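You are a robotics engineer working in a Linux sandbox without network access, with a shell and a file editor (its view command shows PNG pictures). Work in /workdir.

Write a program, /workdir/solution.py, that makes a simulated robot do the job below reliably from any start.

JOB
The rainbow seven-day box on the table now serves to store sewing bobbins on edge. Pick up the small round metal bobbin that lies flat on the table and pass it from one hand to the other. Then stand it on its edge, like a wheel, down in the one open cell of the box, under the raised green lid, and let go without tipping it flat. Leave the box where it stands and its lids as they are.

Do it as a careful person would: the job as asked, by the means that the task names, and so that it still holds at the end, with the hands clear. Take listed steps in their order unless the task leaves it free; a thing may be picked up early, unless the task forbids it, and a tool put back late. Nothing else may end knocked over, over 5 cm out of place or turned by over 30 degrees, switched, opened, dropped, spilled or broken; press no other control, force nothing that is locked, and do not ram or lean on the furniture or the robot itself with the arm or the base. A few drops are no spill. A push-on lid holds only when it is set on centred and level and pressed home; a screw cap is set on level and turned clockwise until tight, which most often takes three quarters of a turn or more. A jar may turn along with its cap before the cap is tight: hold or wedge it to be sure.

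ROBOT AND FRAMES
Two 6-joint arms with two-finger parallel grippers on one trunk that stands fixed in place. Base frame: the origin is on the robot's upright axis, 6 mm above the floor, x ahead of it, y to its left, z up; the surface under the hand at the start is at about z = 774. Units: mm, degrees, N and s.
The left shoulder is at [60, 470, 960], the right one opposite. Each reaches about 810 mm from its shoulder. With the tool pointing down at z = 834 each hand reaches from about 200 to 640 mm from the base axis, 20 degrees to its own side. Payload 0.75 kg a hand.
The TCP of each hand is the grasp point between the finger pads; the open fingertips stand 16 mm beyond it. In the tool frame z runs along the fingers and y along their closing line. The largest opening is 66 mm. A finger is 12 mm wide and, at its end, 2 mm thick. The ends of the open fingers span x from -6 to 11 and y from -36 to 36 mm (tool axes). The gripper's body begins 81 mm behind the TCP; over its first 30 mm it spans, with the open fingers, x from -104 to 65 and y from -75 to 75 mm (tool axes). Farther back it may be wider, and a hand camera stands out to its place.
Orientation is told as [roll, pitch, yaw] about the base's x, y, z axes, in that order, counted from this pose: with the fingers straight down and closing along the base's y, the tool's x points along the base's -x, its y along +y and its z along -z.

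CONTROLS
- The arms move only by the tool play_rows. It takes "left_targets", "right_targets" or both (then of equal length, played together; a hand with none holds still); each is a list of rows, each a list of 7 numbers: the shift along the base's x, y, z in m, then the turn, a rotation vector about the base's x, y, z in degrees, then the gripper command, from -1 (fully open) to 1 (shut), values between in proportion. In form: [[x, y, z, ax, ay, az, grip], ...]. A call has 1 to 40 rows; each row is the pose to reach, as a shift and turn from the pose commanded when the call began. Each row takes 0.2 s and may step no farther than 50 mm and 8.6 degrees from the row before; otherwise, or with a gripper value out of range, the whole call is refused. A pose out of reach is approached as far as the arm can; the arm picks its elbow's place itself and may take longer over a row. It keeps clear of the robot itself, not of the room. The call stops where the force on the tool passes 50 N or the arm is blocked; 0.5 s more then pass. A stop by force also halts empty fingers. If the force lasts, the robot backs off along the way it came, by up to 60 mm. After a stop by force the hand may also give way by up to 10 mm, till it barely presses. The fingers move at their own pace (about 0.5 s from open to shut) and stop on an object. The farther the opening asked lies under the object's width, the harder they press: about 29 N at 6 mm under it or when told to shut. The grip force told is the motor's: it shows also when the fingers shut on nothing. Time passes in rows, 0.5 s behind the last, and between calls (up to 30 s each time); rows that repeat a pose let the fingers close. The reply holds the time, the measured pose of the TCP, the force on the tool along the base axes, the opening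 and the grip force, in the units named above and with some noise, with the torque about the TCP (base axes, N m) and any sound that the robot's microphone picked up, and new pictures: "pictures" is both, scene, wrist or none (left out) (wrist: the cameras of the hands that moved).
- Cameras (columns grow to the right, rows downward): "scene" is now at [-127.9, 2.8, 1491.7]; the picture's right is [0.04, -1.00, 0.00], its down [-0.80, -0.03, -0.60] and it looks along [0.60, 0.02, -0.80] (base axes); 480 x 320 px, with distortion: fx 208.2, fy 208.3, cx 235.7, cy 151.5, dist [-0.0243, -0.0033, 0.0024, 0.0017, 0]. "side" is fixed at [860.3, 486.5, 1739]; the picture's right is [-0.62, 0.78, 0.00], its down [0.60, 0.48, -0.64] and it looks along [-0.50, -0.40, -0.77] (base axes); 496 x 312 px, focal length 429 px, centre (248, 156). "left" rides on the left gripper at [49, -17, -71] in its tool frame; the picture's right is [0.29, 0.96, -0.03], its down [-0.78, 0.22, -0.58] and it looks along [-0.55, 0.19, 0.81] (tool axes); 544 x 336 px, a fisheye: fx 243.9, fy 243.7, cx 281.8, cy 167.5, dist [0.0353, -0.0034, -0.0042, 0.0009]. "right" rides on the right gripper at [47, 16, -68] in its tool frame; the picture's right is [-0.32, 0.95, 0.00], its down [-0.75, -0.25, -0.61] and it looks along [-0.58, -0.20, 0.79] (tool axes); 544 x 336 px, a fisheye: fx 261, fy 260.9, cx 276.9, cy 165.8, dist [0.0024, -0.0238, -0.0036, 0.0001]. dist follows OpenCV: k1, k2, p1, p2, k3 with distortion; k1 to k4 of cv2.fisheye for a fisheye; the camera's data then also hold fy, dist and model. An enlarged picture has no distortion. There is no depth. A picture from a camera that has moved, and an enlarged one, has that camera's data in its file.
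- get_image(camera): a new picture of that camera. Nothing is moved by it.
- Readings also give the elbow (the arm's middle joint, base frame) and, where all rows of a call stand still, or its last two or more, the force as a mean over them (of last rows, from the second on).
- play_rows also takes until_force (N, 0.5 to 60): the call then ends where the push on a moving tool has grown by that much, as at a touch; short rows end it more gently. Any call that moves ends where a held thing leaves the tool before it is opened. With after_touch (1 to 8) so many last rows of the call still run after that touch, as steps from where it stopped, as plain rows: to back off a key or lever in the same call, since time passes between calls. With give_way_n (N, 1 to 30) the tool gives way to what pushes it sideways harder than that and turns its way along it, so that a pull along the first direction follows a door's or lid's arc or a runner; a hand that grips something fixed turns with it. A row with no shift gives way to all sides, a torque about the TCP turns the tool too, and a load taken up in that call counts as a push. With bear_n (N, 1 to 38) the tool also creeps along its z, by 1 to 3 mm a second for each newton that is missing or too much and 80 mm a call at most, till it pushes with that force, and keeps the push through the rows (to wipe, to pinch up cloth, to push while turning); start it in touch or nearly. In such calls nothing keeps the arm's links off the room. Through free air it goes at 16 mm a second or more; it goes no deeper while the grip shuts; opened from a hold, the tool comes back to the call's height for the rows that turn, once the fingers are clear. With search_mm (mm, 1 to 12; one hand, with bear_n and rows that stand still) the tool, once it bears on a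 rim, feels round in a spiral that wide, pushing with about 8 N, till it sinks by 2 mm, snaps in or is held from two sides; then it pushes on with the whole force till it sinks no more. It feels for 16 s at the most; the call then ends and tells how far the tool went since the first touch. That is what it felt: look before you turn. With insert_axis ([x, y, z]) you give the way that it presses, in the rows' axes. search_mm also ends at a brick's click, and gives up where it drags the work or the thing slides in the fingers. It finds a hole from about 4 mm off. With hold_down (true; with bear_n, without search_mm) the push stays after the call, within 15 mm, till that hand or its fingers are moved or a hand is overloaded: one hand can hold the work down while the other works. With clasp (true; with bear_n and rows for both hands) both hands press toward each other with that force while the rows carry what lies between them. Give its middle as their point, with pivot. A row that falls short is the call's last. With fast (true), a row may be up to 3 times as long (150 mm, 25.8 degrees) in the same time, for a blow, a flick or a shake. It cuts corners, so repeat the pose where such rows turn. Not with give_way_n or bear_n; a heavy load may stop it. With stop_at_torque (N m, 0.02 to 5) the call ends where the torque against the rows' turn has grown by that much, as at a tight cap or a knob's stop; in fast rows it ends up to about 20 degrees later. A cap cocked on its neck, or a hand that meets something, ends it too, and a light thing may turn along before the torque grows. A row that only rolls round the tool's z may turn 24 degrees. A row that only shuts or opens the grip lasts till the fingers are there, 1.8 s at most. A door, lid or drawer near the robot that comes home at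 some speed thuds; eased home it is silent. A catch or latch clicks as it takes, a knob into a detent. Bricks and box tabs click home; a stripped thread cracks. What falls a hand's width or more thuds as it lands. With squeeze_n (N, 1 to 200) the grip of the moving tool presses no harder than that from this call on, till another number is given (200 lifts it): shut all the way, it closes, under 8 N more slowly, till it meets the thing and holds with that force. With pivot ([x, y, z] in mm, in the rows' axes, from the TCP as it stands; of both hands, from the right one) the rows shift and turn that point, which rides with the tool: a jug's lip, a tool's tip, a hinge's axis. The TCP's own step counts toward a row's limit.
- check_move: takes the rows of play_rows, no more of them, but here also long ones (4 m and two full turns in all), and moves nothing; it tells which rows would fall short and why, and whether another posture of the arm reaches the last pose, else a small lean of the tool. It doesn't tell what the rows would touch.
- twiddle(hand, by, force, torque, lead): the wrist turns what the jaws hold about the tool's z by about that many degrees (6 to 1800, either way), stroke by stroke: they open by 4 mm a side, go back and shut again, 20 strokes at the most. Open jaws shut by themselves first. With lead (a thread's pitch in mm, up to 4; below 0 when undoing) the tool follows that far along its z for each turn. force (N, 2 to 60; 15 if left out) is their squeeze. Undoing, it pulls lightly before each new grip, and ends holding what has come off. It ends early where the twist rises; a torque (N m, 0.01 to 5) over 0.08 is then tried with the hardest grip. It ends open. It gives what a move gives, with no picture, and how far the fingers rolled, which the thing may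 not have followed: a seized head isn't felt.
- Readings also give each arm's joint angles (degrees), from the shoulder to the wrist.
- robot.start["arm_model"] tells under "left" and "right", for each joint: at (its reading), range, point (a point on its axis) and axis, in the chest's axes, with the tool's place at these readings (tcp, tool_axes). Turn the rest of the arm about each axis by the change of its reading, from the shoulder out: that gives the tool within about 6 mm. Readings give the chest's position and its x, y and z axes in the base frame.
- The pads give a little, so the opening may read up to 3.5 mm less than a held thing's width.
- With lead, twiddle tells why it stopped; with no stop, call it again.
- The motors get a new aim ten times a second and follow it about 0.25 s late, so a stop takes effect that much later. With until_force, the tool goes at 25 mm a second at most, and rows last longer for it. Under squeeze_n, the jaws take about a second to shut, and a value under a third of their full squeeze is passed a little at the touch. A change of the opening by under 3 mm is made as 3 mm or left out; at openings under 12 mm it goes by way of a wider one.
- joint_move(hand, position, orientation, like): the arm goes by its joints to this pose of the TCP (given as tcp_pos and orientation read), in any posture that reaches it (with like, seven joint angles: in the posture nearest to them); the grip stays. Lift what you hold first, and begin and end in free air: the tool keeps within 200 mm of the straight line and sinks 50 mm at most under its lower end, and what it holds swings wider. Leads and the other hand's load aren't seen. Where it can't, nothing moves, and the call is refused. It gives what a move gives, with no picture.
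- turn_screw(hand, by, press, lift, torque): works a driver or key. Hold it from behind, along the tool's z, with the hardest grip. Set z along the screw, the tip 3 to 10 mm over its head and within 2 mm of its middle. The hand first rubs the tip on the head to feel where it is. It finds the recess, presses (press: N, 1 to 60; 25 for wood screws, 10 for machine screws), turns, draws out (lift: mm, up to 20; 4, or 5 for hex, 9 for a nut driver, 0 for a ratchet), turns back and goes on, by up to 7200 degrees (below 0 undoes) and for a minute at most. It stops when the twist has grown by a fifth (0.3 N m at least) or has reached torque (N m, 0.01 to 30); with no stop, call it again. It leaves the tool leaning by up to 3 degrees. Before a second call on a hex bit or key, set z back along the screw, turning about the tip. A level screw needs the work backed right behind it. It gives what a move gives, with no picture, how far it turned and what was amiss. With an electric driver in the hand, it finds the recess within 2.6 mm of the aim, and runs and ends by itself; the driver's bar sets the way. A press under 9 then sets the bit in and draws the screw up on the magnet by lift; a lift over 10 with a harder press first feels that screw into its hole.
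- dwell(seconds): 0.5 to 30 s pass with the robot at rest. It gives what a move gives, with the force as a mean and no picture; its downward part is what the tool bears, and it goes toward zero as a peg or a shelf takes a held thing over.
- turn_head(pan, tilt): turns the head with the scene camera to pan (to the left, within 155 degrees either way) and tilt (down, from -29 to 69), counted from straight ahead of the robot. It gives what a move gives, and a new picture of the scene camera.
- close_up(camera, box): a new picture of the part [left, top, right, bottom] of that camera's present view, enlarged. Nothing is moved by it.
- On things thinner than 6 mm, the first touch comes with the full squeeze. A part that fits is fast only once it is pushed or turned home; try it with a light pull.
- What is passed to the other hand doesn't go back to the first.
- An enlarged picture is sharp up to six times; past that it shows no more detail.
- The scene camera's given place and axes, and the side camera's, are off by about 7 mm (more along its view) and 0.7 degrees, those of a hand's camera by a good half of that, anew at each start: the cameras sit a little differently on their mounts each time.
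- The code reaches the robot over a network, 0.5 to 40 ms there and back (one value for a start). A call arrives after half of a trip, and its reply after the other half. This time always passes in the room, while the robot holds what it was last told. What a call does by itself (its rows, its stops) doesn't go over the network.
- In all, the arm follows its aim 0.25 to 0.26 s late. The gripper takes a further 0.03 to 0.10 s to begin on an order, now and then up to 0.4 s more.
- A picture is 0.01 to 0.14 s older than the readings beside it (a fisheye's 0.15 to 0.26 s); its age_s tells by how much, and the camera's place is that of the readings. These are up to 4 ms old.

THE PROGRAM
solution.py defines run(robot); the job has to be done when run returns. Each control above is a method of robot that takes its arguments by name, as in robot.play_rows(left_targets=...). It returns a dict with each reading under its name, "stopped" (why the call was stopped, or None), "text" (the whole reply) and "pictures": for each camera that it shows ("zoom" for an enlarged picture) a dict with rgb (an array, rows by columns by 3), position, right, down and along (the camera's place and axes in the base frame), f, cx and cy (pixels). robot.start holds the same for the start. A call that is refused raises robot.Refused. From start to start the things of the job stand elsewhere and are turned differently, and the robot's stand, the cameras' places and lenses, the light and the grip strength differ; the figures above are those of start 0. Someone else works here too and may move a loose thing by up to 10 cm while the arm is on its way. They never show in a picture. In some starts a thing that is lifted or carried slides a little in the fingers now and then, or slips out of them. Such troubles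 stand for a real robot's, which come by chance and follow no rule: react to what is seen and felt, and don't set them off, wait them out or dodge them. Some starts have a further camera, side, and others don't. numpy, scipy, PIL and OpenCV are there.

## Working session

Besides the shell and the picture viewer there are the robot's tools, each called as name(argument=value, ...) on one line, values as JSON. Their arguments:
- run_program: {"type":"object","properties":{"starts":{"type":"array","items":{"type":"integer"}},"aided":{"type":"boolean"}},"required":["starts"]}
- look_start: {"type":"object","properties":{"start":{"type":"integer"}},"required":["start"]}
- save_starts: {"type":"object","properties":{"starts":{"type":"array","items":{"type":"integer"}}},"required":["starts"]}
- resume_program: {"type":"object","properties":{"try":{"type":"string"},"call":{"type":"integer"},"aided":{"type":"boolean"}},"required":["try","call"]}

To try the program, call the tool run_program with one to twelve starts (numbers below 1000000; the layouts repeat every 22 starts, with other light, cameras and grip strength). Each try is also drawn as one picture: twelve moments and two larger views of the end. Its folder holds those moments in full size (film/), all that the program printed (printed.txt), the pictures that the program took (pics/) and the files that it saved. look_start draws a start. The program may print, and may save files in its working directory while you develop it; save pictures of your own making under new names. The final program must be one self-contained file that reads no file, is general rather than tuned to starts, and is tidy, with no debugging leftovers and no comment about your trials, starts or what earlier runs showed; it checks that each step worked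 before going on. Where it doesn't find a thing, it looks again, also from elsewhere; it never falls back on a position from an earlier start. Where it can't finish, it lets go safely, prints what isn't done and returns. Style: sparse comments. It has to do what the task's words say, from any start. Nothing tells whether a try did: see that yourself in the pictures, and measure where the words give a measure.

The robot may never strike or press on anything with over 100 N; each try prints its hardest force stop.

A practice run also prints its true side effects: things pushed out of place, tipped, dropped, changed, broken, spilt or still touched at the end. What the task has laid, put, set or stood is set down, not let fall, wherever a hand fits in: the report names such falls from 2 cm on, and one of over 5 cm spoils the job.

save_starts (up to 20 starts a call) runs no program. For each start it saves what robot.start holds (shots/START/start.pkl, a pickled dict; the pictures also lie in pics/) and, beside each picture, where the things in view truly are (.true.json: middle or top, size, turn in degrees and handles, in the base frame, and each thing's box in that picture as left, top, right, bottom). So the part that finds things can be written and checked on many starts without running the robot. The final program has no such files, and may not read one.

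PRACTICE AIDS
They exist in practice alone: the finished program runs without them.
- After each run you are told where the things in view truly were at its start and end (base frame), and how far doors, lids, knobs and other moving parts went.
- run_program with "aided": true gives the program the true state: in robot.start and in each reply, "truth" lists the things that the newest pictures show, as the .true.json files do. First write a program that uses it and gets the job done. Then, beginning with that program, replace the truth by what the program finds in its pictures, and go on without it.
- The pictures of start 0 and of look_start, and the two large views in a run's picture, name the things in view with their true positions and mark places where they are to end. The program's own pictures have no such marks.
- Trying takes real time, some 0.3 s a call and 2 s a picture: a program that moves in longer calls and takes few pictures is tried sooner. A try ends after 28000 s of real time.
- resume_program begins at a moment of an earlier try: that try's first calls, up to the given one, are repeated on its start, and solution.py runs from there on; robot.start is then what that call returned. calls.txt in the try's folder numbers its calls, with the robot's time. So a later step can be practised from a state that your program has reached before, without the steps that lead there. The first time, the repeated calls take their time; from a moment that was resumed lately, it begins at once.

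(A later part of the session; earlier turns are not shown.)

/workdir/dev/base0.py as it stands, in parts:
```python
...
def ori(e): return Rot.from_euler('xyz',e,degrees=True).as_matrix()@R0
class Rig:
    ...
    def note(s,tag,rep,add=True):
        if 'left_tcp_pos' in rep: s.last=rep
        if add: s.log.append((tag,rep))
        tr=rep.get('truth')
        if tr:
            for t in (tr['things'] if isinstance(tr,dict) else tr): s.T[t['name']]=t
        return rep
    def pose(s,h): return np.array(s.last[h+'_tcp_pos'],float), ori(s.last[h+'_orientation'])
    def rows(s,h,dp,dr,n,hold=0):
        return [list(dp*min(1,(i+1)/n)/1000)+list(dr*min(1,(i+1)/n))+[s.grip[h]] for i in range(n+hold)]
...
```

View /workdir/v/a.png

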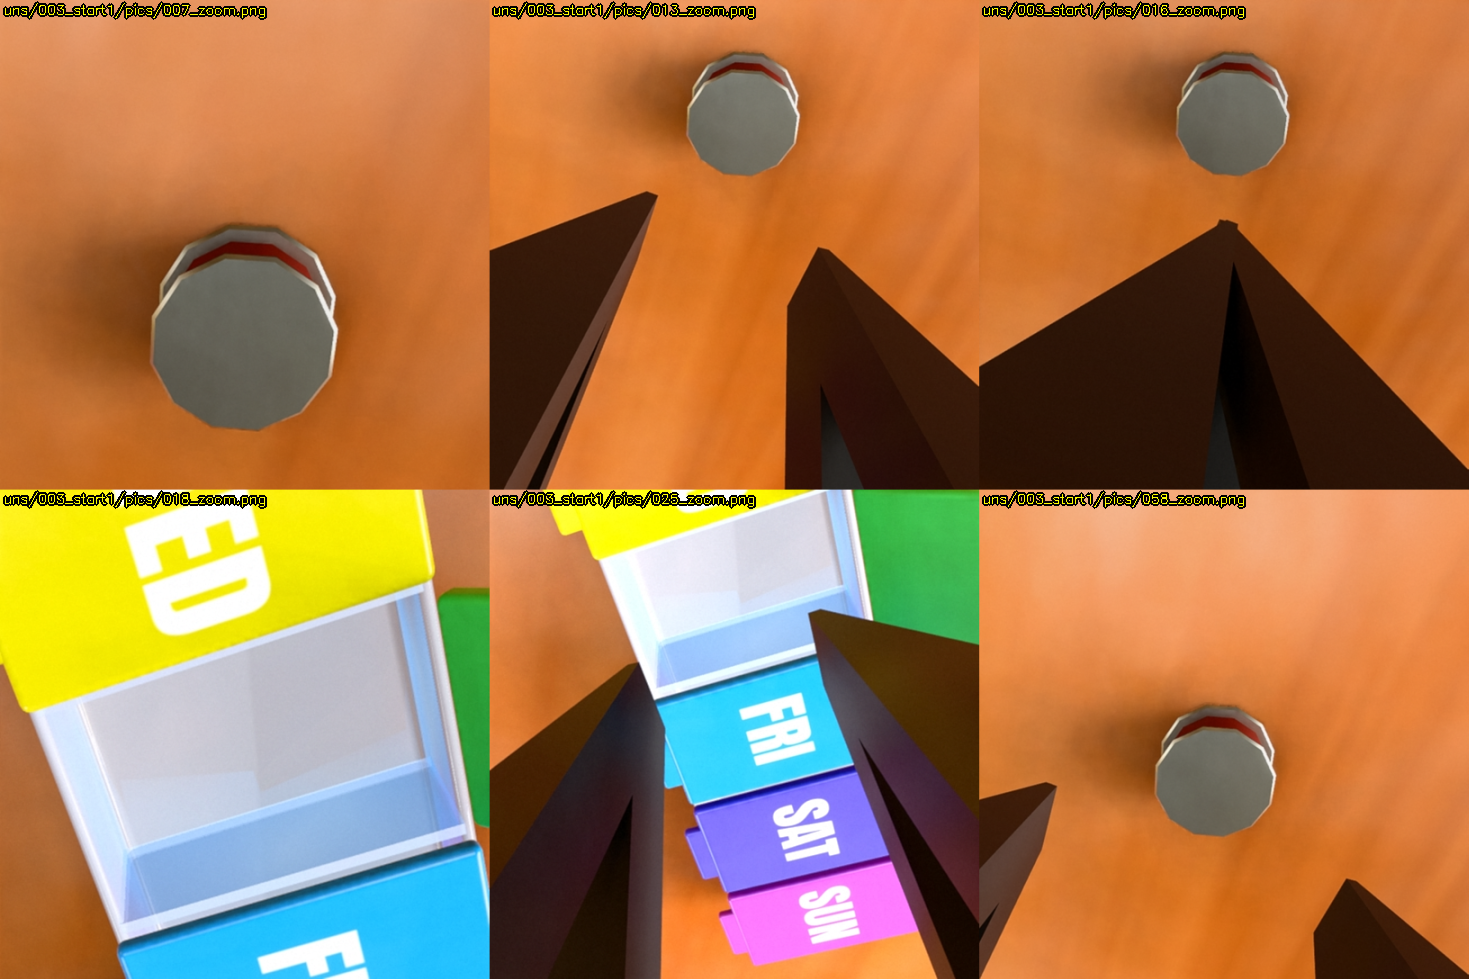

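View /workdir/v/b.png

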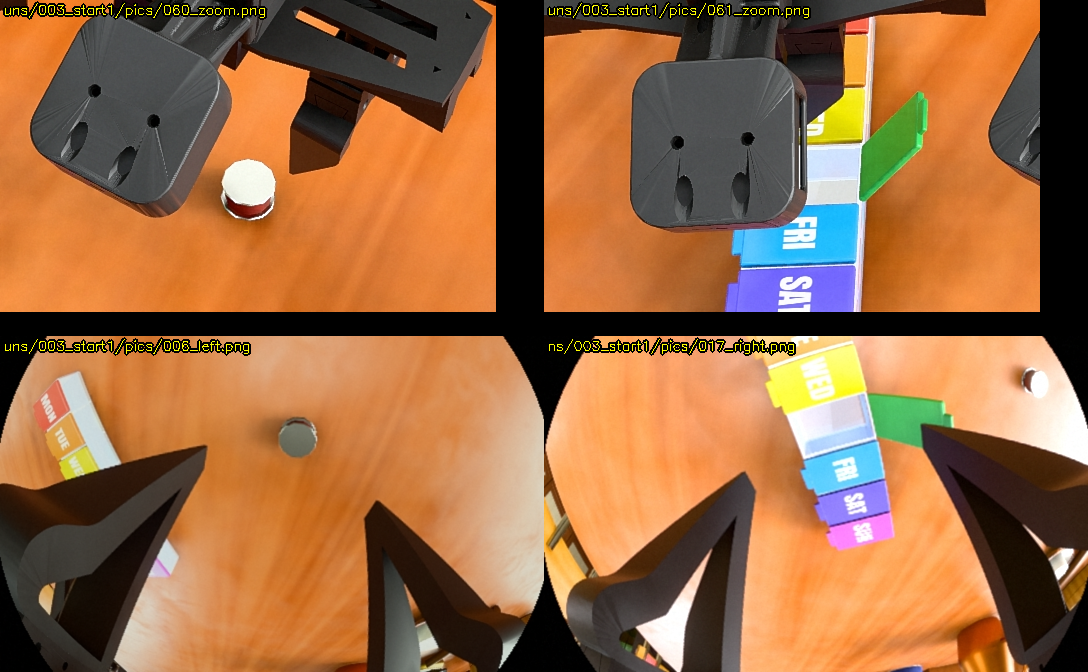

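```bash
cd /workdir; cat > dev/kin.py <<'E'
class Kin:
    def __init__(s,m,chest):
        k=[0,1,3,4,5,6]
        s.at=np.radians(np.array(m['at'])[k]); s.lim=np.radians(np.array(m['range'])[k])
        s.pt=np.array(m['point'])[k]+chest; s.ax=np.array(m['axis'])[k]; s.ax/=np.linalg.norm(s.ax,axis=1)[:,None]
        s.tcp=np.array(m['tcp'])+chest; s.R=Rot.from_matrix(np.array(m['tool_axes']).T).as_matrix()
    def fk(s,q,jac=False):
        R=np.eye(3);t=np.zeros(3);A=[];P=[]
        for a,p,d in zip(s.ax,s.pt,q-s.at):
            A.append(R@a);P.append(R@p+t)
            Q=cv2.Rodrigues(a*d)[0]; t=t+R@(p-Q@p); R=R@Q
        p=R@s.tcp+t
        if not jac: return p,R@s.R
        A=np.array(A);P=np.array(P)
        return p,R@s.R,np.vstack([np.cross(A,p-P).T,A.T])
    def ik(s,p,R,q):
        q=q.copy();W=np.array([1,1,1,200,200,200.])
        for i in range(60):
            p0,Rc,J=s.fk(q,True)
            e=np.r_[p-p0,Rot.from_matrix(R@Rc.T).as_rotvec()]*W; J=J*W[:,None]
            if np.abs(e).max()<1e-3: break
            d=np.linalg.solve(J.T@J+np.eye(6)*1,J.T@e); q+=d*min(1,0.3/np.abs(d).max())
        return q
def q6(rep,h): return np.radians(np.array(rep[h+'_joint angles'])[[0,1,3,4,5,6]])
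E
cat > dev/an1.py <<'E'
exec(open('dev/base0.py').read()); exec(open('dev/kin.py').read())
np.set_printoptions(suppress=True,precision=2,linewidth=200)
L=pickle.load(open('runs/003_start1/log.pkl','rb'))
st=L[0][1]; h='right'; K=Kin(st['arm_model'][h],np.array([0,0,960.]))
tgt=np.array([501,-81,853.]);Rt=ori([0,0,32])
pc,Rc=np.array(st[h+'_tcp_pos']),ori(st[h+'_orientation']); prev=st
ds=iter(([1,0,0],[1,0,0],[1,0,0],[1,0,0],[2,0,0],[-2,0,0],[-2,0,0],[-2,0,0],[-2,0,0],[0,2,0],[0,2,0],[0,2,0],[0,-2,0],[0,-2,0],[0,-2,0],[0,0,-2],[0,0,-2],[0,0,-2],[0,0,-2],[0,0,2],[0,0,2],[0,0,2],[0,0,2]))
for i,(tag,r) in enumerate(L[1:],1):
    if tag=='go' and i<5:
        pc=pc+tgt-prev[h+'_tcp_pos']; Rc=Rt@ori(prev[h+'_orientation']).T@Rc
    elif tag=='shift': pc=pc+next(ds)
    elif not tag.startswith('jaws'): continue
    prev=r; q=q6(r,h); qm=K.ik(np.array(r[h+'_tcp_pos']),ori(r[h+'_orientation']),q); qc=K.ik(pc,Rc,q)
    J=K.fk(qm,True)[2]; tau=J.T@np.r_[np.array(r[h+'_contact_force'])/1000,r[h+'_moment']]
    print(tag[:5],pc,np.array(r[h+'_tcp_pos'])-pc,np.degrees(qm),'c-m',np.degrees(qc-qm),'tau',tau)
print(L[5][1].keys())
E
python3 dev/an1.py
```

```text
go [501. -81. 853.] [-2.1 -1.6 -3.1] [41.23 58.71 34.19  0.58 87.55  9.06] c-m [ 0.18  0.53 -1.63 -0.57  0.69  0.3 ] tau [ 0.03 -2.86 -3.32 -0.1  -2.2   0.03]
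go [503.1 -79.4 856.1] [-1.1 -2.3 -0.3] [41.19 59.27 31.97  0.3  88.75  8.94] c-m [ 0.39  0.58 -1.2  -0.87  0.25  0.71] tau [-0.14  3.9   6.75  0.07  6.06 -0.01]
go [502.1 -78.7 853.3] [ 0.  -2.4 -0.1] [41.27 59.39 32.22  0.19 88.29  9.52] c-m [ 0.53  0.43 -0.85 -1.06  0.2   0.56] tau [-0.24 -3.24 -2.99  0.03 -1.58 -0.05]
go [501.  -78.6 853.1] [ 0.9 -2.3 -0.1] [41.43 59.51 32.03 -0.21 88.43  9.49] c-m [ 0.51  0.15 -0.31 -0.84 -0.    0.43] tau [-0.03 -0.32  0.87  0.13  1.29  0.05]
jaws  [501.  -78.6 853.1] [ 0.9 -2.3 -0.1] [41.44 59.33 32.39 -0.22 88.16  9.5 ] c-m [ 0.5   0.33 -0.66 -0.82  0.27  0.42] tau [-0.23 -0.08  1.14  0.02  1.49  0.01]
jaws  [501.  -78.6 853.1] [ 0.9 -2.3 -0.1] [41.43 59.51 32.03 -0.21 88.43  9.49] c-m [ 0.51  0.15 -0.31 -0.84 -0.    0.43] tau [ 0.12 -0.36  0.94  0.15  1.42  0.05]
jaws  [501.  -78.6 853.1] [ 0.9 -2.3 -0.1] [41.43 59.51 32.03 -0.21 88.43  9.49] c-m [ 0.51  0.15 -0.31 -0.84 -0.    0.43] tau [-0.48 -0.25  0.98 -0.06  1.4   0.03]
jaws  [501.  -78.6 853.1] [-0.4 -3.7 -5.6] [41.46 59.4  33.29 -0.34 87.71  9.63] c-m [ 0.48  0.26 -1.57 -0.71  0.72  0.29] tau [-0.13 -3.29 -3.96  0.04 -2.75 -0.02]
jaws  [501.  -78.6 853.1] [-0.5 -3.6 -5.6] [41.47 59.4  33.3  -0.34 87.7   9.64] c-m [ 0.47  0.26 -1.57 -0.71  0.73  0.28] tau [-0.39  0.56  1.05 -0.25  0.88 -0.03]
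jaws  [501.  -78.6 853.1] [-0.6 -3.5 -5.6] [41.45 59.37 33.36 -0.24 87.65  9.62] c-m [ 0.49  0.29 -1.64 -0.81  0.78  0.3 ] tau [-0.3   0.31  0.83 -0.22  0.76 -0.02]
shift [502.  -78.6 853.1] [-1.2 -3.3 -3.4] [41.45 59.36 32.95 -0.26 87.97  9.61] c-m [ 0.43  0.7  -2.02 -0.79  0.85  0.24] tau [ 0.19  3.95  6.06 -0.02  5.04  0.  ]
shift [503.  -78.6 853.1] [-1.2 -2.1  0.4] [41.46 59.35 32.25 -0.22 88.28  9.52] c-m [ 0.35  1.14 -2.15 -0.82  0.95  0.25] tau [-0.08  3.69  6.58 -0.15  5.96 -0.02]
shift [504.  -78.6 853.1] [-1.9 -1.8 -0.3] [41.49 59.8  31.5  -0.31 88.69  9.55] c-m [ 0.26  1.13 -2.28 -0.74  0.97  0.15] tau [ 0.1   3.63  6.62 -0.08  6.12 -0.02]
shift [505.  -78.6 853.1] [-2.4 -1.5  0.2] [41.45 60.08 30.86 -0.21 89.04  9.5 ] c-m [ 0.24  1.32 -2.55 -0.84  1.07  0.13] tau [-0.19  3.79  6.45 -0.17  5.88  0.02]
shift [507.  -78.6 853.1] [-2.8 -0.6 -0.2] [41.41 60.92 29.27 -0.22 89.68  9.57] c-m [ 0.14  1.48 -2.96 -0.82  1.41 -0.09] tau [1.05 4.32 6.69 0.27 6.   0.  ]
shift [505.  -78.6 853.1] [-2.1 -2.4 -6.3] [41.39 61.18 29.94 -0.31 89.48  9.55] c-m [ 0.29  0.22 -1.63 -0.74  0.62  0.08] tau [ 0.11 -3.16 -3.88 -0.04 -2.94  0.02]
shift [503.  -78.6 853.1] [ -2.9  -4.5 -15.2] [41.4  61.16 31.68 -0.25 88.66  9.56] c-m [ 0.41 -0.67 -1.59 -0.79  0.57  0.21] tau [ 0.04 -3.32 -5.78 -0.13 -5.21 -0.02]
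shift [501.  -78.6 853.1] [ -3.4  -5.9 -22.8] [41.46 61.23 33.01 -0.23 87.97  9.61] c-m [ 0.49 -1.57 -1.29 -0.81  0.46  0.31] tau [-0.13 -2.99 -7.1  -0.23 -7.   -0.03]
shift [499.  -78.6 853.1] [ -3.4  -5.7 -23.5] [41.59 60.76 34.08 -0.21 87.47  9.75] c-m [ 0.48 -1.87 -0.85 -0.84  0.23  0.31] tau [-0.43 -2.78 -7.02 -0.31 -6.91 -0.05]
shift [499.  -76.6 853.1] [ -3.9  -6.4 -23.3] [41.73 60.82 33.92 -0.23 87.47  9.78] c-m [ 0.49 -1.24 -2.04 -0.82  0.89  0.41] tau [-0.53  5.15  3.27 -0.33  0.65 -0.02]
shift [499.  -74.6 853.1] [ -2.8  -5.9 -17.7] [41.84 60.8  32.88 -0.22 87.92 10.  ] c-m [ 0.52 -0.47 -2.46 -0.82  1.15  0.33] tau [-0.27  3.64  2.87 -0.2   1.2  -0.06]
shift [499.  -72.6 853.1] [ -2.6  -5.8 -13.4] [42.   60.76 32.13 -0.29 88.32 10.06] c-m [ 0.5   0.37 -3.28 -0.76  1.53  0.39] tau [-0.2   4.4   4.77 -0.13  3.16 -0.03]
shift [499.  -74.6 853.1] [ -2.8  -3.9 -13.5] [42.   60.83 32.01 -0.28 88.47 10.06] c-m [ 0.36 -0.51 -1.59 -0.77  0.61  0.27] tau [-0.27 -3.02 -5.22 -0.23 -4.67 -0.01]
shift [499.  -76.6 853.1] [ -5.3  -4.2 -21.5] [41.98 60.79 33.63 -0.23 87.69 10.04] c-m [ 0.23 -1.21 -1.76 -0.81  0.67  0.16] tau [-0.04 -2.96 -6.93 -0.15 -6.73  0.  ]
shift [499.  -78.6 853.1] [ -6.1  -3.8 -23.7] [41.94 60.44 34.75 -0.3  87.14 10.1 ] c-m [ 0.13 -1.55 -1.52 -0.75  0.56 -0.04] tau [-0.13 -3.2  -7.49 -0.17 -7.15  0.02]
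shift [499.  -78.6 851.1] [ -5.8  -4.3 -21.5] [41.88 60.38 34.83 -0.3  87.12 10.04] c-m [ 0.19 -1.45 -1.29 -0.75  0.23  0.02] tau [ 0.17  1.5  -0.85 -0.06 -1.93  0.05]
shift [499.  -78.6 849.1] [ -5.2  -4.2 -21.5] [41.83 60.36 35.25 -0.24 86.5   9.99] c-m [ 0.24 -1.38 -1.42 -0.81  0.51  0.08] tau [ 0.31 -2.71 -6.75 -0.   -6.49  0.  ]
shift [499.  -78.6 847.1] [ -4.7  -4.1 -19.5] [41.81 60.4  35.16 -0.25 86.45  9.97] c-m [ 0.26 -1.38 -1.05 -0.79  0.23  0.11] tau [ 0.49 -1.99 -4.95  0.07 -4.72  0.03]
shift [499.  -78.6 845.1] [ -4.8  -4.3 -19.9] [41.8  60.42 35.59 -0.26 86.01  9.97] c-m [ 0.27 -1.34 -1.2  -0.79  0.34  0.12] tau [ 0.27 -2.61 -6.49  0.   -6.17  0.01]
shift [499.  -78.6 847.1] [ -4.8  -4.3 -22. ] [41.8  60.42 35.6  -0.26 85.99  9.97] c-m [ 0.27 -1.4  -1.49 -0.79  0.69  0.11] tau [ 0.45 -1.66 -5.64  0.05 -5.87  0.  ]
shift [499.  -78.6 849.1] [ -4.9  -4.4 -24. ] [41.8  60.36 35.72 -0.26 85.93  9.97] c-m [ 0.27 -1.38 -1.9  -0.79  1.08  0.11] tau [ 0.64  0.85 -2.22  0.09 -3.41 -0.01]
shift [499.  -78.6 851.1] [ -5.5  -4.7 -26.1] [41.8  60.54 35.4  -0.2  86.37  9.96] c-m [ 0.27 -1.61 -1.86 -0.85  0.98  0.11] tau [ 0.29  1.75 -1.28 -0.01 -2.85  0.03]
shift [499.  -78.6 853.1] [ -5.8  -4.9 -25.7] [41.84 60.29 35.42 -0.3  86.61 10.  ] c-m [ 0.23 -1.4  -2.19 -0.75  1.08  0.06] tau [ 0.27  3.83  1.63 -0.02 -0.56  0.05]
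jaws  [499.  -78.6 853.1] [ -5.8  -4.9 -25.7] [41.84 60.29 35.42 -0.3  86.61 10.  ] c-m [ 0.23 -1.4  -2.19 -0.75  1.08  0.06] tau [ 0.01  2.61 -0.24 -0.08 -2.08  0.03]
dict_keys(['stopped', 'text', 'taken', 'truth', 'pictures'])
```

```bash
cd /workdir; cat > dev/e2.py <<'E'
def run(robot):
    g=Rig(robot); D=[]
    try: main(g,robot,D)
    finally: pickle.dump(D,open('d.pkl','wb'))
def main(g,robot,D):
    H=('left','right')
    K={h:Kin(robot.start['arm_model'][h],np.array([0,0,960.])) for h in H}
    print(robot.check_move(left_targets=[[0,0,0,0,0,0,-1],[1,0,0,0,0,0,-1]]))
    C={'left':(np.array([450,200,900.]),ori([0,0,0])),'right':(np.array([480,-80,920.]),ori([0,0,30]))}
    for h,e in(('left',0),('right',30)):
        r=g.note('jm',robot.joint_move(hand=h,position=list(C[h][0]),orientation=[0,0,e],like=g.last[h+'_joint angles']))
        print(r['text'],r.get('taken'))
    Q={h:K[h].ik(*C[h],q6(g.last,h)) for h in H}; Q0=dict(Q)
    def cmd(q,n=1,hold=0):
        kw={}
        for h in H:
            p,R=K[h].fk(q[h]); kw[h+'_targets']=g.rows(h,p-C[h][0],Rot.from_matrix(R@C[h][1].T).as_rotvec(degrees=True),n,hold); C[h]=(p,R)
        r=g.note('c',robot.play_rows(**kw))
        D.append({h:(q[h].copy(),K[h].ik(*g.pose(h),q6(r,h)),q6(r,h),r[h+'_contact_force'],r[h+'_moment'],C[h][0],g.pose(h)[0]) for h in H}|{'t':r['time'],'s':r['stopped']})
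    cmd(Q0)
    seq=list(np.arange(0.25,2.1,0.25))+list(np.arange(1.75,-3.1,-0.25))+[-3,-3]+list(np.arange(-2.75,1.6,0.25))+[1.5,1.5]
    for a in seq: cmd({h:Q0[h]+np.radians(a)*np.array([1,1,-1,1,1,1]) for h in H})
    for a in (-3,1.5,-3,1.5):
        cmd({h:Q0[h]+np.radians(a)*np.array([1,1,-1,1,1,1]) for h in H},2)
        for k in range(3): cmd({h:Q0[h]+np.radians(a)*np.array([1,1,-1,1,1,1]) for h in H})
E
cat dev/base0.py dev/kin.py dev/e2.py > solution.py
```

```text
(no output)
```

run_program(starts=[1,2], aided=true)

```text
start 1: the program ran to its end; ended at 53 s after 70 calls; force stops 0; side effects: none; picture: runs/004_start1/film.png
truly, at the start (base frame, mm): bobbin middle [423.0, 49.0, 777.0], turned -90.0 degrees; thursday cell of the pill box top [501.0, -81.0, 774.0], turned 32.0 degrees; monday lid of the pill box middle [436.0, -124.0, 796.0], turned to -0.0 degrees (shut 0.0, open 125.0); tuesday lid of the pill box middle [458.0, -110.0, 796.0], turned to -0.0 degrees (shut 0.0, open 125.0); thursday lid of the pill box middle [483.0, -52.0, 813.0], turned to 125.0 degrees (shut 0.0, open 125.0); wednesday lid of the pill box middle [480.0, -96.0, 796.0], turned to -0.0 degrees (shut 0.0, open 125.0); pill box middle [501.0, -81.0, 783.0], turned 32.0 degrees; friday lid of the pill box middle [524.0, -68.0, 796.0], turned to -0.0 degrees (shut 0.0, open 125.0); saturday lid of the pill box middle [546.0, -54.0, 796.0], turned to -0.0 degrees (shut 0.0, open 125.0); sunday lid of the pill box middle [568.0, -40.0, 796.0], turned to -0.0 degrees (shut 0.0, open 125.0); sugar loaf slice middle [593.0, 296.0, 788.0], turned -86.0 degrees; saucer middle [593.0, 296.0, 781.0], turned -109.0 degrees
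truly, at the end (base frame, mm): bobbin middle [423.0, 49.0, 777.0], turned -90.0 degrees; thursday cell of the pill box top [501.0, -81.0, 774.0], turned 32.0 degrees; thursday lid of the pill box middle [483.0, -52.0, 813.0], turned to 125.0 degrees (shut 0.0, open 125.0); wednesday lid of the pill box middle [480.0, -96.0, 796.0], turned to -0.0 degrees (shut 0.0, open 125.0); tuesday lid of the pill box middle [458.0, -110.0, 796.0], turned to -0.0 degrees (shut 0.0, open 125.0); friday lid of the pill box middle [524.0, -68.0, 796.0], turned to -0.0 degrees (shut 0.0, open 125.0); monday lid of the pill box middle [436.0, -124.0, 796.0], turned to -0.0 degrees (shut 0.0, open 125.0); pill box middle [501.0, -81.0, 783.0], turned 32.0 degrees; saturday lid of the pill box middle [546.0, -54.0, 796.0], turned to -0.0 degrees (shut 0.0, open 125.0); sunday lid of the pill box middle [568.0, -40.0, 796.0], turned to -0.0 degrees (shut 0.0, open 125.0); sugar loaf slice middle [593.0, 296.0, 788.0], turned -86.0 degrees; saucer middle [593.0, 296.0, 781.0], turned -109.0 degrees; sugar hammer middle [636.0, 408.0, 783.0], turned 9.0 degrees; copper jug middle [763.0, 296.0, 853.0], turned 13.0 degrees
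truly, parts that move: monday lid of the pill box turns from 0 (shut) to 125 (open) degrees: -0 at the start, -0 to -0 on the way, -0 at the end; tuesday lid of the pill box turns from 0 (shut) to 125 (open) degrees: -0 at the start, -0 to -0 on the way, -0 at the end; thursday lid of the pill box turns from 0 (shut) to 125 (open) degrees: 125 at the start, 125 to 125 on the way, 125 at the end; wednesday lid of the pill box turns from 0 (shut) to 125 (open) degrees: -0 at the start, -0 to -0 on the way, -0 at the end; friday lid of the pill box turns from 0 (shut) to 125 (open) degrees: -0 at the start, -0 to -0 on the way, -0 at the end; saturday lid of the pill box turns from 0 (shut) to 125 (open) degrees: -0 at the start, -0 to -0 on the way, -0 at the end; sunday lid of the pill box turns from 0 (shut) to 125 (open) degrees: -0 at the start, -0 to -0 on the way, -0 at the end
81.0, 783.0], 'size': [184.0, 42.0, 22.0], 'yaw': 32.0, 'tilt': 0, 'foot_top_z': [772.0, 794.0]}, {'name': 'friday lid of the pill box', 'centre': [524.0, -68.0, 796.0], 'handles': [[536.0, -87.0, 795.0]], 'moves': 'turns', 'axis': [-0.84, -0.54, 0.0], 'pivot': [512.0, -50.0, 795.0], 'now': -0.0, 'shut_open': [0.0, 125.0]}, {'name': 'saturday lid of the pill box', 'centre': [546.0, -54.0, 796.0], 'handles': [[558.0, -73.0, 795.0]], 'moves': 'turns', 'axis': [-0.84, -0.54, 0.0], 'pivot': [534.0, -36.0, 795.0], 'now': -0.0, 'shut_open': [0.0, 125.0]}, {'name': 'sunday lid of the pill box', 'centre': [568.0, -40.0, 796.0], 'handles': [[580.0, -59.0, 795.0]], 'moves': 'turns', 'axis': [-0.84, -0.54, 0.0], 'pivot': [556.0, -22.0, 795.0], 'now': -0.0, 'shut_open': [0.0, 125.0]}, {'name': 'sugar loaf slice', 'centre': [593.0, 296.0, 788.0], 'size': [60.0, 60.0, 26.0], 'yaw': -86.0, 'tilt': 0, 'foot_top_z':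 [775.0, 801.0]}, {'name': 'saucer', 'centre': [593.0, 296.0, 781.0], 'size': [98.0, 98.0, 17.0], 'yaw': -109.0, 'tilt': 0, 'foot_top_z': [772.0, 789.0]}], 'pictures': {}}
time: 1.2
left_tcp_pos: [448.6, 198.6, 899.4]
left_orientation: [0.1, 0.3, 0.1]
left_contact_force: [2.7, -2.7, 6.2]
left_moment: [0.19, 0.38, 0.05]
left_opening: 65.9
left_finger_force: 0.2
left_joint angles: [34.9, 27.7, 0.0, 81.6, 0.1, 71.1, 34.9]
left_elbow: [217.0, 359.9, 1198.1]
right_tcp_pos: [323.6, -144.4, 1026.1]
right_orientation: [-0.6, 0.4, 0.0]
right_contact_force: [6.1, 7.4, 6.1]
right_moment: [-0.33, 0.29, -0.04]
right_opening: 65.9
right_finger_force: 0.1
right_joint angles: [51.0, 12.2, 0.0, 80.6, 0.0, 87.9, 51.0]
right_elbow: [137.1, -375.0, 1241.1]
chest position: [0.2, 0.0, 960.0]
chest axes: [[1.0, 0.0, 0.0], [0.0, 1.0, 0.0], [0.0, 0.0, 1.0]]
head pan, tilt: [5.8, 36.5] None
time: 2.8
left_tcp_pos: [448.5, 199.3, 897.8]
left_orientation: [0.2, 0.3, 0.1]
left_contact_force: [3.4, -3.6, 6.2]
left_moment: [0.22, 0.38, 0.07]
left_opening: 65.9
left_finger_force: 0.0
left_joint angles: [34.9, 27.7, 0.0, 81.9, 0.1, 70.8, 34.9]
left_elbow: [218.0, 360.1, 1198.0]
right_tcp_pos: [477.1, -80.5, 911.8]
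right_orientation: [-0.2, 0.8, 29.7]
right_contact_force: [-23.3, -21.6, -5.1]
right_moment: [0.26, -0.33, -0.06]
right_opening: 65.9
right_finger_force: 0.1
right_joint angles: [43.0, 52.6, 0.0, 34.3, 0.0, 94.0, 13.3]
right_elbow: [261.0, -283.0, 1095.0]
chest position: [0.2, 0.0, 960.0]
chest axes: [[1.0, 0.0, 0.0], [0.0, 1.0, 0.0], [0.0, 0.0, 1.0]]
head pan, tilt: [5.8, 36.5] None

start 2: the program ran to its end; ended at 54 s after 70 calls; force stops 0; side effects: none; picture: runs/004_start2/film.png
truly, at the start (base frame, mm): bobbin middle [511.0, 29.0, 790.0], turned -105.0 degrees; thursday cell of the pill box top [359.0, -143.0, 786.0], turned 170.0 degrees; thursday lid of the pill box middle [354.0, -177.0, 826.0], turned to 125.0 degrees (shut 0.0, open 125.0); wednesday lid of the pill box middle [385.0, -147.0, 809.0], turned to -0.0 degrees (shut 0.0, open 125.0); tuesday lid of the pill box middle [411.0, -151.0, 809.0], turned to -0.0 degrees (shut 0.0, open 125.0); friday lid of the pill box middle [334.0, -138.0, 809.0], turned to -0.0 degrees (shut 0.0, open 125.0); monday lid of the pill box middle [436.0, -155.0, 809.0], turned to -0.0 degrees (shut 0.0, open 125.0); saturday lid of the pill box middle [308.0, -134.0, 809.0], turned to -0.0 degrees (shut 0.0, open 125.0); pill box middle [359.0, -143.0, 796.0], turned 170.0 degrees; sunday lid of the pill box middle [283.0, -129.0, 809.0], turned to -0.0 degrees (shut 0.0, open 125.0); sugar loaf slice middle [611.0, 206.0, 801.0], turned -95.0 degrees; saucer middle [611.0, 206.0, 793.0], turned -118.0 degrees
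truly, at the end (base frame, mm): bobbin middle [511.0, 29.0, 790.0], turned -105.0 degrees; thursday cell of the pill box top [359.0, -143.0, 786.0], turned 170.0 degrees; monday lid of the pill box middle [436.0, -155.0, 809.0], turned to -0.0 degrees (shut 0.0, open 125.0); tuesday lid of the pill box middle [411.0, -151.0, 809.0], turned to -0.0 degrees (shut 0.0, open 125.0); wednesday lid of the pill box middle [385.0, -147.0, 809.0], turned to -0.0 degrees (shut 0.0, open 125.0); pill box middle [359.0, -143.0, 796.0], turned 170.0 degrees; thursday lid of the pill box middle [354.0, -177.0, 826.0], turned to 125.0 degrees (shut 0.0, open 125.0); friday lid of the pill box middle [334.0, -138.0, 809.0], turned to -0.0 degrees (shut 0.0, open 125.0); sugar loaf slice middle [611.0, 206.0, 801.0], turned -95.0 degrees; saturday lid of the pill box middle [308.0, -134.0, 809.0], turned to -0.0 degrees (shut 0.0, open 125.0); saucer middle [611.0, 206.0, 793.0], turned -118.0 degrees; sunday lid of the pill box middle [283.0, -129.0, 809.0], turned to -0.0 degrees (shut 0.0, open 125.0); sugar hammer middle [660.0, 327.0, 795.0], turned 15.0 degrees; copper jug middle [776.0, 223.0, 866.0], turned -8.0 degrees; sugar breaking block middle [675.0, 524.0, 814.0], turned -70.0 degrees; kitchen scale tare button middle [808.0, 386.0, 804.0], slid to -0.0 (shut 0.0, open 2.0)
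truly, parts that move: thursday lid of the pill box turns from 0 (shut) to 125 (open) degrees: 125 at the start, 125 to 125 on the way, 125 at the end; wednesday lid of the pill box turns from 0 (shut) to 125 (open) degrees: -0 at the start, -0 to -0 on the way, -0 at the end; tuesday lid of the pill box turns from 0 (shut) to 125 (open) degrees: -0 at the start, -0 to -0 on the way, -0 at the end; friday lid of the pill box turns from 0 (shut) to 125 (open) degrees: -0 at the start, -0 to -0 on the way, -0 at the end; monday lid of the pill box turns from 0 (shut) to 125 (open) degrees: -0 at the start, -0 to -0 on the way, -0 at the end; saturday lid of the pill box turns from 0 (shut) to 125 (open) degrees: -0 at the start, -0 to -0 on the way, -0 at the end; sunday lid of the pill box turns from 0 (shut) to 125 (open) degrees: -0 at the start, -0 to -0 on the way, -0 at the end; kitchen scale tare button slides from 0 (shut) to 2 (open) mm: -0 at the start, -0 to -0 on the way, -0 at the end
6.0, -155.0, 809.0], 'handles': [[440.0, -133.0, 808.0]], 'moves': 'turns', 'axis': [0.99, -0.17, 0.0], 'pivot': [433.0, -177.0, 808.0], 'now': -0.0, 'shut_open': [0.0, 125.0]}, {'name': 'saturday lid of the pill box', 'centre': [308.0, -134.0, 809.0], 'handles': [[312.0, -112.0, 808.0]], 'moves': 'turns', 'axis': [0.99, -0.17, 0.0], 'pivot': [305.0, -155.0, 808.0], 'now': -0.0, 'shut_open': [0.0, 125.0]}, {'name': 'pill box', 'centre': [359.0, -143.0, 796.0], 'size': [184.0, 42.0, 22.0], 'yaw': 170.0, 'tilt': 0, 'foot_top_z': [785.0, 807.0]}, {'name': 'sunday lid of the pill box', 'centre': [283.0, -129.0, 809.0], 'handles': [[286.0, -108.0, 808.0]], 'moves': 'turns', 'axis': [0.99, -0.17, 0.0], 'pivot': [279.0, -151.0, 808.0], 'now': -0.0, 'shut_open': [0.0, 125.0]}, {'name':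 'sugar loaf slice', 'centre': [611.0, 206.0, 801.0], 'size': [60.0, 60.0, 26.0], 'yaw': -95.0, 'tilt': 0, 'foot_top_z': [788.0, 814.0]}, {'name': 'saucer', 'centre': [611.0, 206.0, 793.0], 'size': [98.0, 98.0, 17.0], 'yaw': -118.0, 'tilt': 0, 'foot_top_z': [785.0, 802.0]}], 'pictures': {}}
time: 1.1
left_tcp_pos: [448.2, 198.7, 899.1]
left_orientation: [0.1, 0.2, 0.0]
left_contact_force: [0.9, -1.5, 5.9]
left_moment: [0.11, 0.22, 0.07]
left_opening: 66.0
left_finger_force: 0.0
left_joint angles: [34.9, 27.6, 0.0, 81.8, 0.1, 70.9, 34.8]
left_elbow: [217.2, 360.1, 1198.1]
right_tcp_pos: [365.9, -202.8, 1043.5]
right_orientation: [-0.5, 0.5, 0.0]
right_contact_force: [-2.3, -1.7, -2.6]
right_moment: [0.15, -0.17, 0.01]
right_opening: 66.0
right_finger_force: 0.1
right_joint angles: [41.1, 9.6, 0.0, 80.9, 0.0, 90.2, 41.1]
right_elbow: [141.9, -399.0, 1246.2]
chest position: [-0.0, 0.0, 959.9]
chest axes: [[1.0, 0.0, 0.0], [0.0, 1.0, 0.0], [0.0, 0.0, 1.0]]
head pan, tilt: [16.1, 56.8] None
time: 2.8
left_tcp_pos: [448.8, 199.1, 898.2]
left_orientation: [0.0, 0.2, 0.0]
left_contact_force: [0.8, -2.5, 5.4]
left_moment: [0.2, 0.24, 0.04]
left_opening: 66.0
left_finger_force: 0.0
left_joint angles: [34.8, 27.6, 0.0, 81.9, 0.1, 70.7, 34.7]
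left_elbow: [217.1, 361.0, 1198.0]
right_tcp_pos: [479.5, -83.2, 912.5]
right_orientation: [-0.3, 1.1, 29.6]
right_contact_force: [-22.9, -21.4, -4.1]
right_moment: [0.18, -0.35, -0.04]
right_opening: 66.0
right_finger_force: 0.0
right_joint angles: [42.7, 52.8, 0.0, 33.7, 0.0, 94.7, 13.0]
right_elbow: [262.0, -283.9, 1093.8]
chest position: [-0.0, 0.0, 959.9]
chest axes: [[1.0, 0.0, 0.0], [0.0, 1.0, 0.0], [0.0, 0.0, 1.0]]
head pan, tilt: [16.1, 56.8] None
```

```bash
cd /workdir; head -c 600 runs/004_start1/printed.txt; python3 -c "import matplotlib; print(matplotlib.__version__)"; cat > dev/an2.py <<'E'
import pickle,numpy as np,cv2
np.set_printoptions(suppress=True,precision=2,linewidth=200)
D=pickle.load(open('runs/004_start1/d.pkl','rb'))
for i,d in enumerate(D):
    s=''
    for h in('left','right'):
        q0=D[0][h][0]; s+=' %s %s'%(np.degrees(d[h][0]-d[h][1])*[1,1,-1,1,1,1],np.round(d[h][6]-d[h][5],0))
    print('%5.2f'%np.degrees(d['left'][0]-D[0]['left'][0])[0],s)
E
python3 dev/an2.py
```

```text
{'stopped': None, 'text': 'left hand would fall short: row 2 (row 2: the arm is stretched; short by 888.0 mm and 0.0 degrees; no clear posture reaches the last pose from here)', 'left hand would fall short': 'row 2 (row 2: the arm is stretched; short by 888.0 mm and 0.0 degrees; no clear posture reaches the last pose from here)', 'truth': [{'name': 'bobbin', 'centre': [423.0, 49.0, 777.0], 'size': [21.0, 21.0, 11.0], 'yaw': -90.0, 'tilt': 0, 'foot_top_z': [772.0, 783.0]}, {'name': 'thursday cell of the pill box', 'top': [501.0, -81.0, 774.0], 'size': [18.0, 32.0], 'yaw': 32.0}, {'name': 'monda 0.00  [-0.17 -0.22  0.07 -0.01 -0.07 -0.27] [-1. -1. -2.] [-0.17 -0.1   1.36  0.01  0.64 -0.47] [-3. -0. -8.]
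 0.25  [ 0.11 -0.25  0.31  0.21  0.23  0.03] [ 0.  2. -4.] [ 0.09 -0.24  1.03  0.32  0.47  0.1 ] [ 0. -3. -8.]
 0.50  [0.15 0.06 0.65 0.22 0.54 0.24] [-0.  2. -3.] [ 0.19 -0.13  1.19  0.23  0.66  0.17] [ 1. -3. -8.]
 0.75  [ 0.09 -0.43  0.41  0.32 -0.2   0.24] [-2.  3. -6.] [ 0.1  -0.36  0.79  0.4   0.44  0.07] [ 1. -3. -8.]
 1.00  [ 0.12 -0.17  0.69  0.31  0.11 -0.05] [-2.  4. -5.] [ 0.24 -0.82 -0.11  0.18 -0.36  0.16] [ 1. -3. -8.]
 1.25  [ 0.13 -0.28  0.66  0.25  0.04  0.07] [-2.  4. -6.] [ 0.11 -0.68  0.06  0.4  -0.17  0.03] [ 1. -3. -7.]
 1.50  [-0.01 -0.05  0.86  0.48  0.27 -0.06] [-2.  3. -5.] [ 0.23 -0.52  0.54  0.06  0.13  0.09] [ 1. -3. -8.]
 1.75  [ 0.23 -0.08  0.98  0.03  0.29  0.2 ] [-2.  4. -5.] [ 0.1  -0.49  0.83  0.24  0.46 -0.04] [ 0. -2. -9.]
 2.00  [ 0.16 -0.01  1.08  0.29  0.42  0.22] [-2.  4. -5.] [ 0.06 -0.14  1.31  0.23  0.71 -0.11] [-0. -2. -8.]
 1.75  [-0.09 -0.28  0.77  0.04  0.14 -0.03] [-4.  2. -6.] [-0.18 -0.74  0.17  0.05 -0.21 -0.36] [-3. -0. -8.]
 1.50  [-0.22 -0.48  0.58 -0.06 -0.08 -0.2 ] [-4.  1. -7.] [-0.21 -1.13 -0.54 -0.05 -0.61 -0.48] [-3.  1. -8.]
 1.25  [-0.07 -0.75  0.27 -0.29 -0.38 -0.16] [-4.  1. -7.] [-0.27 -1.34 -0.37  0.15 -0.38 -0.47] [ -3.   1. -11.]
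 1.00  [-0.07 -1.    0.   -0.39 -0.13 -0.21] [-2. -1. -8.] [-0.16 -1.63 -0.14 -0.05 -0.44 -0.35] [ -3.  -1. -15.]
 0.75  [-0.24 -1.28 -0.05 -0.09 -0.16 -0.05] [ -3.  -1. -10.] [-0.22 -1.89  0.77  0.07  0.28 -0.36] [ -4.  -1. -23.]
 0.50  [-0.06 -1.52 -0.33 -0.33 -0.45  0.12] [ -2.  -0. -11.] [-0.09 -2.02 -0.12 -0.16 -0.32 -0.24] [ -3.  -1. -20.]
 0.25  [-0.03 -1.77 -0.37 -0.42 -0.47  0.01] [ -2.  -0. -13.] [-0.1  -2.6  -0.79 -0.13 -0.83 -0.22] [ -3.  -1. -22.]
 0.00  [-0.09 -2.03 -0.11 -0.2  -0.27 -0.21] [ -3.   0. -16.] [-0.15 -2.6   0.23 -0.17 -0.11 -0.24] [ -4.  -1. -27.]
-0.25  [-0.11 -2.26 -0.04 -0.28 -0.2   0.12] [ -4.   0. -18.] [-0.23 -2.6   0.93  0.09  0.32 -0.39] [ -4.  -2. -31.]
-0.50  [-0.02 -2.49  0.12 -0.25  0.15  0.1 ] [ -3.   1. -21.] [-0.14 -2.96  0.23 -0.13 -0.26 -0.19] [ -4.  -2. -31.]
-0.75  [-0.14 -2.5   0.12 -0.11 -0.1  -0.15] [ -4.   1. -21.] [-0.12 -2.7   0.66 -0.28  0.06 -0.18] [ -5.  -1. -30.]
-1.00  [-0.12 -2.75 -0.1  -0.35 -0.32 -0.24] [ -4.   0. -22.] [-0.13 -3.01  0.09 -0.09 -0.34 -0.16] [ -4.  -2. -31.]
-1.25  [-0.16 -2.88 -0.34 -0.24 -0.54 -0.41] [ -4.   0. -22.] [-0.12 -3.02  0.06 -0.05 -0.25 -0.15] [ -4.  -1. -31.]
-1.50  [-0.2  -2.84 -0.27 -0.23 -0.42  0.06] [ -4.  -0. -22.] [-0.17 -3.04  0.02 -0.22 -0.14 -0.29] [ -4.  -0. -31.]
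-1.75  [-0.18 -2.93 -0.54 -0.12 -0.69 -0.16] [ -3.   0. -21.] [-0.2  -3.24 -0.23 -0.14 -0.4  -0.31] [ -4.  -0. -31.]
-2.00  [-0.11 -2.7  -0.16 -0.16 -0.31 -0.08] [ -3.   1. -21.] [-0.06 -3.35 -0.41 -0.33 -0.41 -0.18] [ -3.  -0. -31.]
-2.25  [-0.18 -2.84 -0.24 -0.11 -0.44 -0.37] [ -4.   0. -22.] [-0.18 -3.54 -0.63 -0.14 -0.57 -0.27] [ -4.  -0. -32.]
-2.50  [-0.14 -2.51  0.16 -0.22  0.16  0.09] [ -4.   0. -21.] [-0.11 -3.35 -0.63  0.   -0.55 -0.2 ] [ -3.  -1. -30.]
-2.75  [-0.2  -2.55  0.05 -0.18 -0.09 -0.18] [ -4.  -0. -21.] [-0.18 -3.55 -0.86  0.07 -0.79 -0.26] [ -3.  -0. -31.]
-3.00  [-0.12 -2.66 -0.1  -0.22 -0.25 -0.18] [ -4.   0. -21.] [ 0.01 -3.32 -0.4  -0.22 -0.48 -0.09] [ -3.  -1. -31.]
-3.00  [-0.09 -2.67 -0.12 -0.22 -0.26 -0.15] [ -3.   0. -21.] [ 0.02 -3.29 -0.35 -0.22 -0.45 -0.09] [ -3.  -1. -31.]
-3.00  [-0.09 -2.67 -0.12 -0.22 -0.26 -0.15] [ -3.   0. -21.] [ 0.02 -3.29 -0.35 -0.22 -0.45 -0.09] [ -3.  -1. -31.]
-2.75  [ 0.14 -2.42  0.13  0.03 -0.01  0.07] [ -2.   3. -21.] [ 0.16 -2.73  0.51  0.03  0.1   0.14] [ -1.  -3. -30.]
-2.50  [ 0.09 -2.21  0.29  0.19 -0.13  0.07] [ -3.   4. -20.] [ 0.24 -2.47  0.7  -0.05  0.12  0.21] [ -1.  -4. -28.]
-2.25  [ 0.01 -1.9   0.59  0.39  0.01  0.01] [ -4.   4. -19.] [ 0.09 -2.15  0.74  0.23  0.28  0.08] [ -1.  -3. -25.]
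-2.00  [ 0.21 -1.7   0.61  0.01  0.08  0.37] [ -3.   4. -17.] [ 0.12 -1.81 -0.    0.2  -0.41  0.13] [ -1.  -3. -18.]
-1.75  [ 0.13 -1.45  0.81  0.25  0.28  0.28] [ -3.   4. -16.] [ 0.09 -1.62  0.23  0.37 -0.01  0.09] [  0.  -3. -17.]
-1.50  [ 0.15 -1.15  0.69  0.11  0.08  0.06] [ -3.   4. -13.] [ 0.18 -1.5   0.16  0.09 -0.05  0.17] [  0.  -3. -16.]
-1.25  [ 0.   -0.89  0.95  0.36  0.33 -0.08] [ -3.   4. -12.] [ 0.13 -1.23  0.8   0.2   0.37 -0.  ] [ -0.  -3. -16.]
-1.00  [ 0.18 -0.63  0.98 -0.08  0.29  0.16] [ -3.   4. -10.] [ 0.1  -0.9   1.07  0.41  0.36  0.08] [ -0.  -4. -15.]
-0.75  [ 0.08 -0.43  1.03  0.17  0.38  0.05] [-3.  4. -9.] [ 0.17 -0.64  1.25  0.19  0.73  0.02] [  0.  -3. -13.]
-0.50  [ 0.25 -0.15  1.28  0.03  0.6   0.37] [-3.  5. -8.] [ 0.2  -0.47  0.59  0.14  0.22  0.14] [ 1. -3. -8.]
-0.25  [0.04 0.06 1.08 0.28 0.43 0.16] [-3.  3. -5.] [ 0.07 -0.21  0.82  0.39  0.43  0.01] [ 1. -2. -6.]
 0.00  [ 0.07 -0.26  0.62  0.31  0.07 -0.13] [-2.  3. -5.] [-0.01 -0.57  0.35  0.4   0.   -0.17] [-0. -2. -7.]
 0.25  [-0.05 -0.14  0.85  0.2   0.3  -0.12] [-3.  2. -5.] [ 0.03 -0.32  1.23  0.17  0.59 -0.17] [ -1.  -2. -10.]
 0.50  [ 0.07 -0.03  0.91  0.15  0.45  0.09] [-2.  3. -5.] [ 0.04 -0.06  1.6   0.27  0.77 -0.17] [-1. -3. -9.]
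 0.75  [ 0.17 -0.    0.94  0.18  0.23  0.36] [-2.  4. -5.] [ 0.12  0.25  1.99  0.2   1.08 -0.11] [-0. -3. -8.]
 1.00  [ 0.12 -0.17  0.82  0.18  0.08 -0.11] [-3.  4. -5.] [ 0.11 -1.12 -0.57  0.25 -0.64 -0.17] [ 0. -2. -8.]
 1.25  [ 0.02  0.1   1.08  0.42  0.32 -0.2 ] [-3.  4. -4.] [ 0.12 -1.02 -0.21  0.23 -0.36  0.02] [ 0. -2. -9.]
 1.50  [ 0.2   0.07  1.18  0.03  0.4  -0.01] [-3.  4. -5.] [ 0.11 -0.75  0.54  0.22  0.22 -0.01] [  0.  -2. -10.]
 1.50  [ 0.19  0.06  1.16  0.03  0.39 -0.02] [-3.  4. -5.] [ 0.06 -0.83  0.45  0.19  0.12 -0.06] [ -0.  -2. -11.]
 1.50  [ 0.19  0.06  1.16  0.03  0.39 -0.02] [-3.  4. -5.] [ 0.06 -0.83  0.45  0.19  0.12 -0.06] [ -0.  -2. -11.]
-3.00  [-0.22 -2.43  0.14 -0.26 -0.11 -0.27] [ -4.  -0. -21.] [-0.18 -3.47 -1.06 -0.12 -1.01 -0.26] [ -3.   0. -29.]
-3.00  [-0.14 -2.38  0.28 -0.26 -0.01 -0.1 ] [ -4.   0. -21.] [-0.14 -3.45 -0.98 -0.12 -0.94 -0.12] [ -3.  -0. -30.]
-3.00  [-0.14 -2.38  0.28 -0.26 -0.01 -0.1 ] [ -4.   0. -21.] [-0.14 -3.45 -0.98 -0.12 -0.94 -0.12] [ -3.  -0. -30.]
-3.00  [-0.14 -2.38  0.28 -0.26 -0.01 -0.1 ] [ -4.   0. -21.] [-0.14 -3.45 -0.98 -0.12 -0.94 -0.12] [ -3.  -0. -30.]
 1.50  [ 0.28 -0.04  0.97  0.04  0.3   0.17] [-2.  4. -5.] [ 0.19 -0.61  0.17  0.32 -0.31  0.07] [ 1. -4. -7.]
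 1.50  [ 0.28 -0.04  0.97  0.04  0.3   0.17] [-2.  4. -5.] [ 0.15 -0.8  -0.2   0.32 -0.49  0.03] [ 1. -3. -7.]
 1.50  [ 0.28 -0.04  0.97  0.04  0.3   0.17] [-2.  4. -5.] [ 0.15 -0.8  -0.2   0.32 -0.49  0.03] [ 1. -3. -7.]
 1.50  [ 0.28 -0.04  0.97  0.04  0.3   0.17] [-2.  4. -5.] [ 0.15 -0.8  -0.2   0.32 -0.49  0.03] [ 1. -3. -7.]
-3.00  [-0.26 -2.58 -0.54 -0.05 -0.88 -0.36] [ -4.  -0. -19.] [-0.21 -2.85  0.23 -0.11 -0.24 -0.33] [ -4.  -0. -30.]
-3.00  [-0.23 -2.45 -0.41  0.1  -0.86 -0.39] [ -4.   0. -18.] [-0.14 -2.94  0.15 -0.01 -0.24 -0.25] [ -4.  -1. -30.]
-3.00  [-0.23 -2.45 -0.41  0.1  -0.86 -0.39] [ -4.   0. -18.] [-0.14 -2.94  0.15 -0.01 -0.24 -0.25] [ -4.  -1. -30.]
-3.00  [-0.23 -2.45 -0.41  0.1  -0.86 -0.39] [ -4.   0. -18.] [-0.14 -2.94  0.15 -0.01 -0.24 -0.25] [ -4.  -1. -30.]
 1.50  [ 0.19  0.08  1.24  0.33  0.5  -0.02] [-2.  5. -5.] [ 0.05 -0.75  0.23  0.37  0.08  0.14] [ 0. -2. -9.]
 1.50  [ 0.15 -0.03  1.15  0.26  0.43 -0.13] [-2.  4. -6.] [ 0.06 -0.98 -0.14  0.25 -0.12  0.03] [ 0. -2. -9.]
 1.50  [ 0.15 -0.03  1.15  0.26  0.43 -0.13] [-2.  4. -6.] [ 0.06 -0.98 -0.14  0.25 -0.12  0.03] [ 0. -2. -9.]
 1.50  [ 0.15 -0.03  1.15  0.26  0.43 -0.13] [-2.  4. -6.] [ 0.06 -0.99 -0.16  0.25 -0.14  0.03] [ 0. -2. -9.]Traceback (most recent call last):
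  File "<string>", line 1, in <module>
    import matplotlib; print(matplotlib.__version__)
    ^^^^^^^^^^^^^^^^^
ModuleNotFoundError: No module named 'matplotlib'
```

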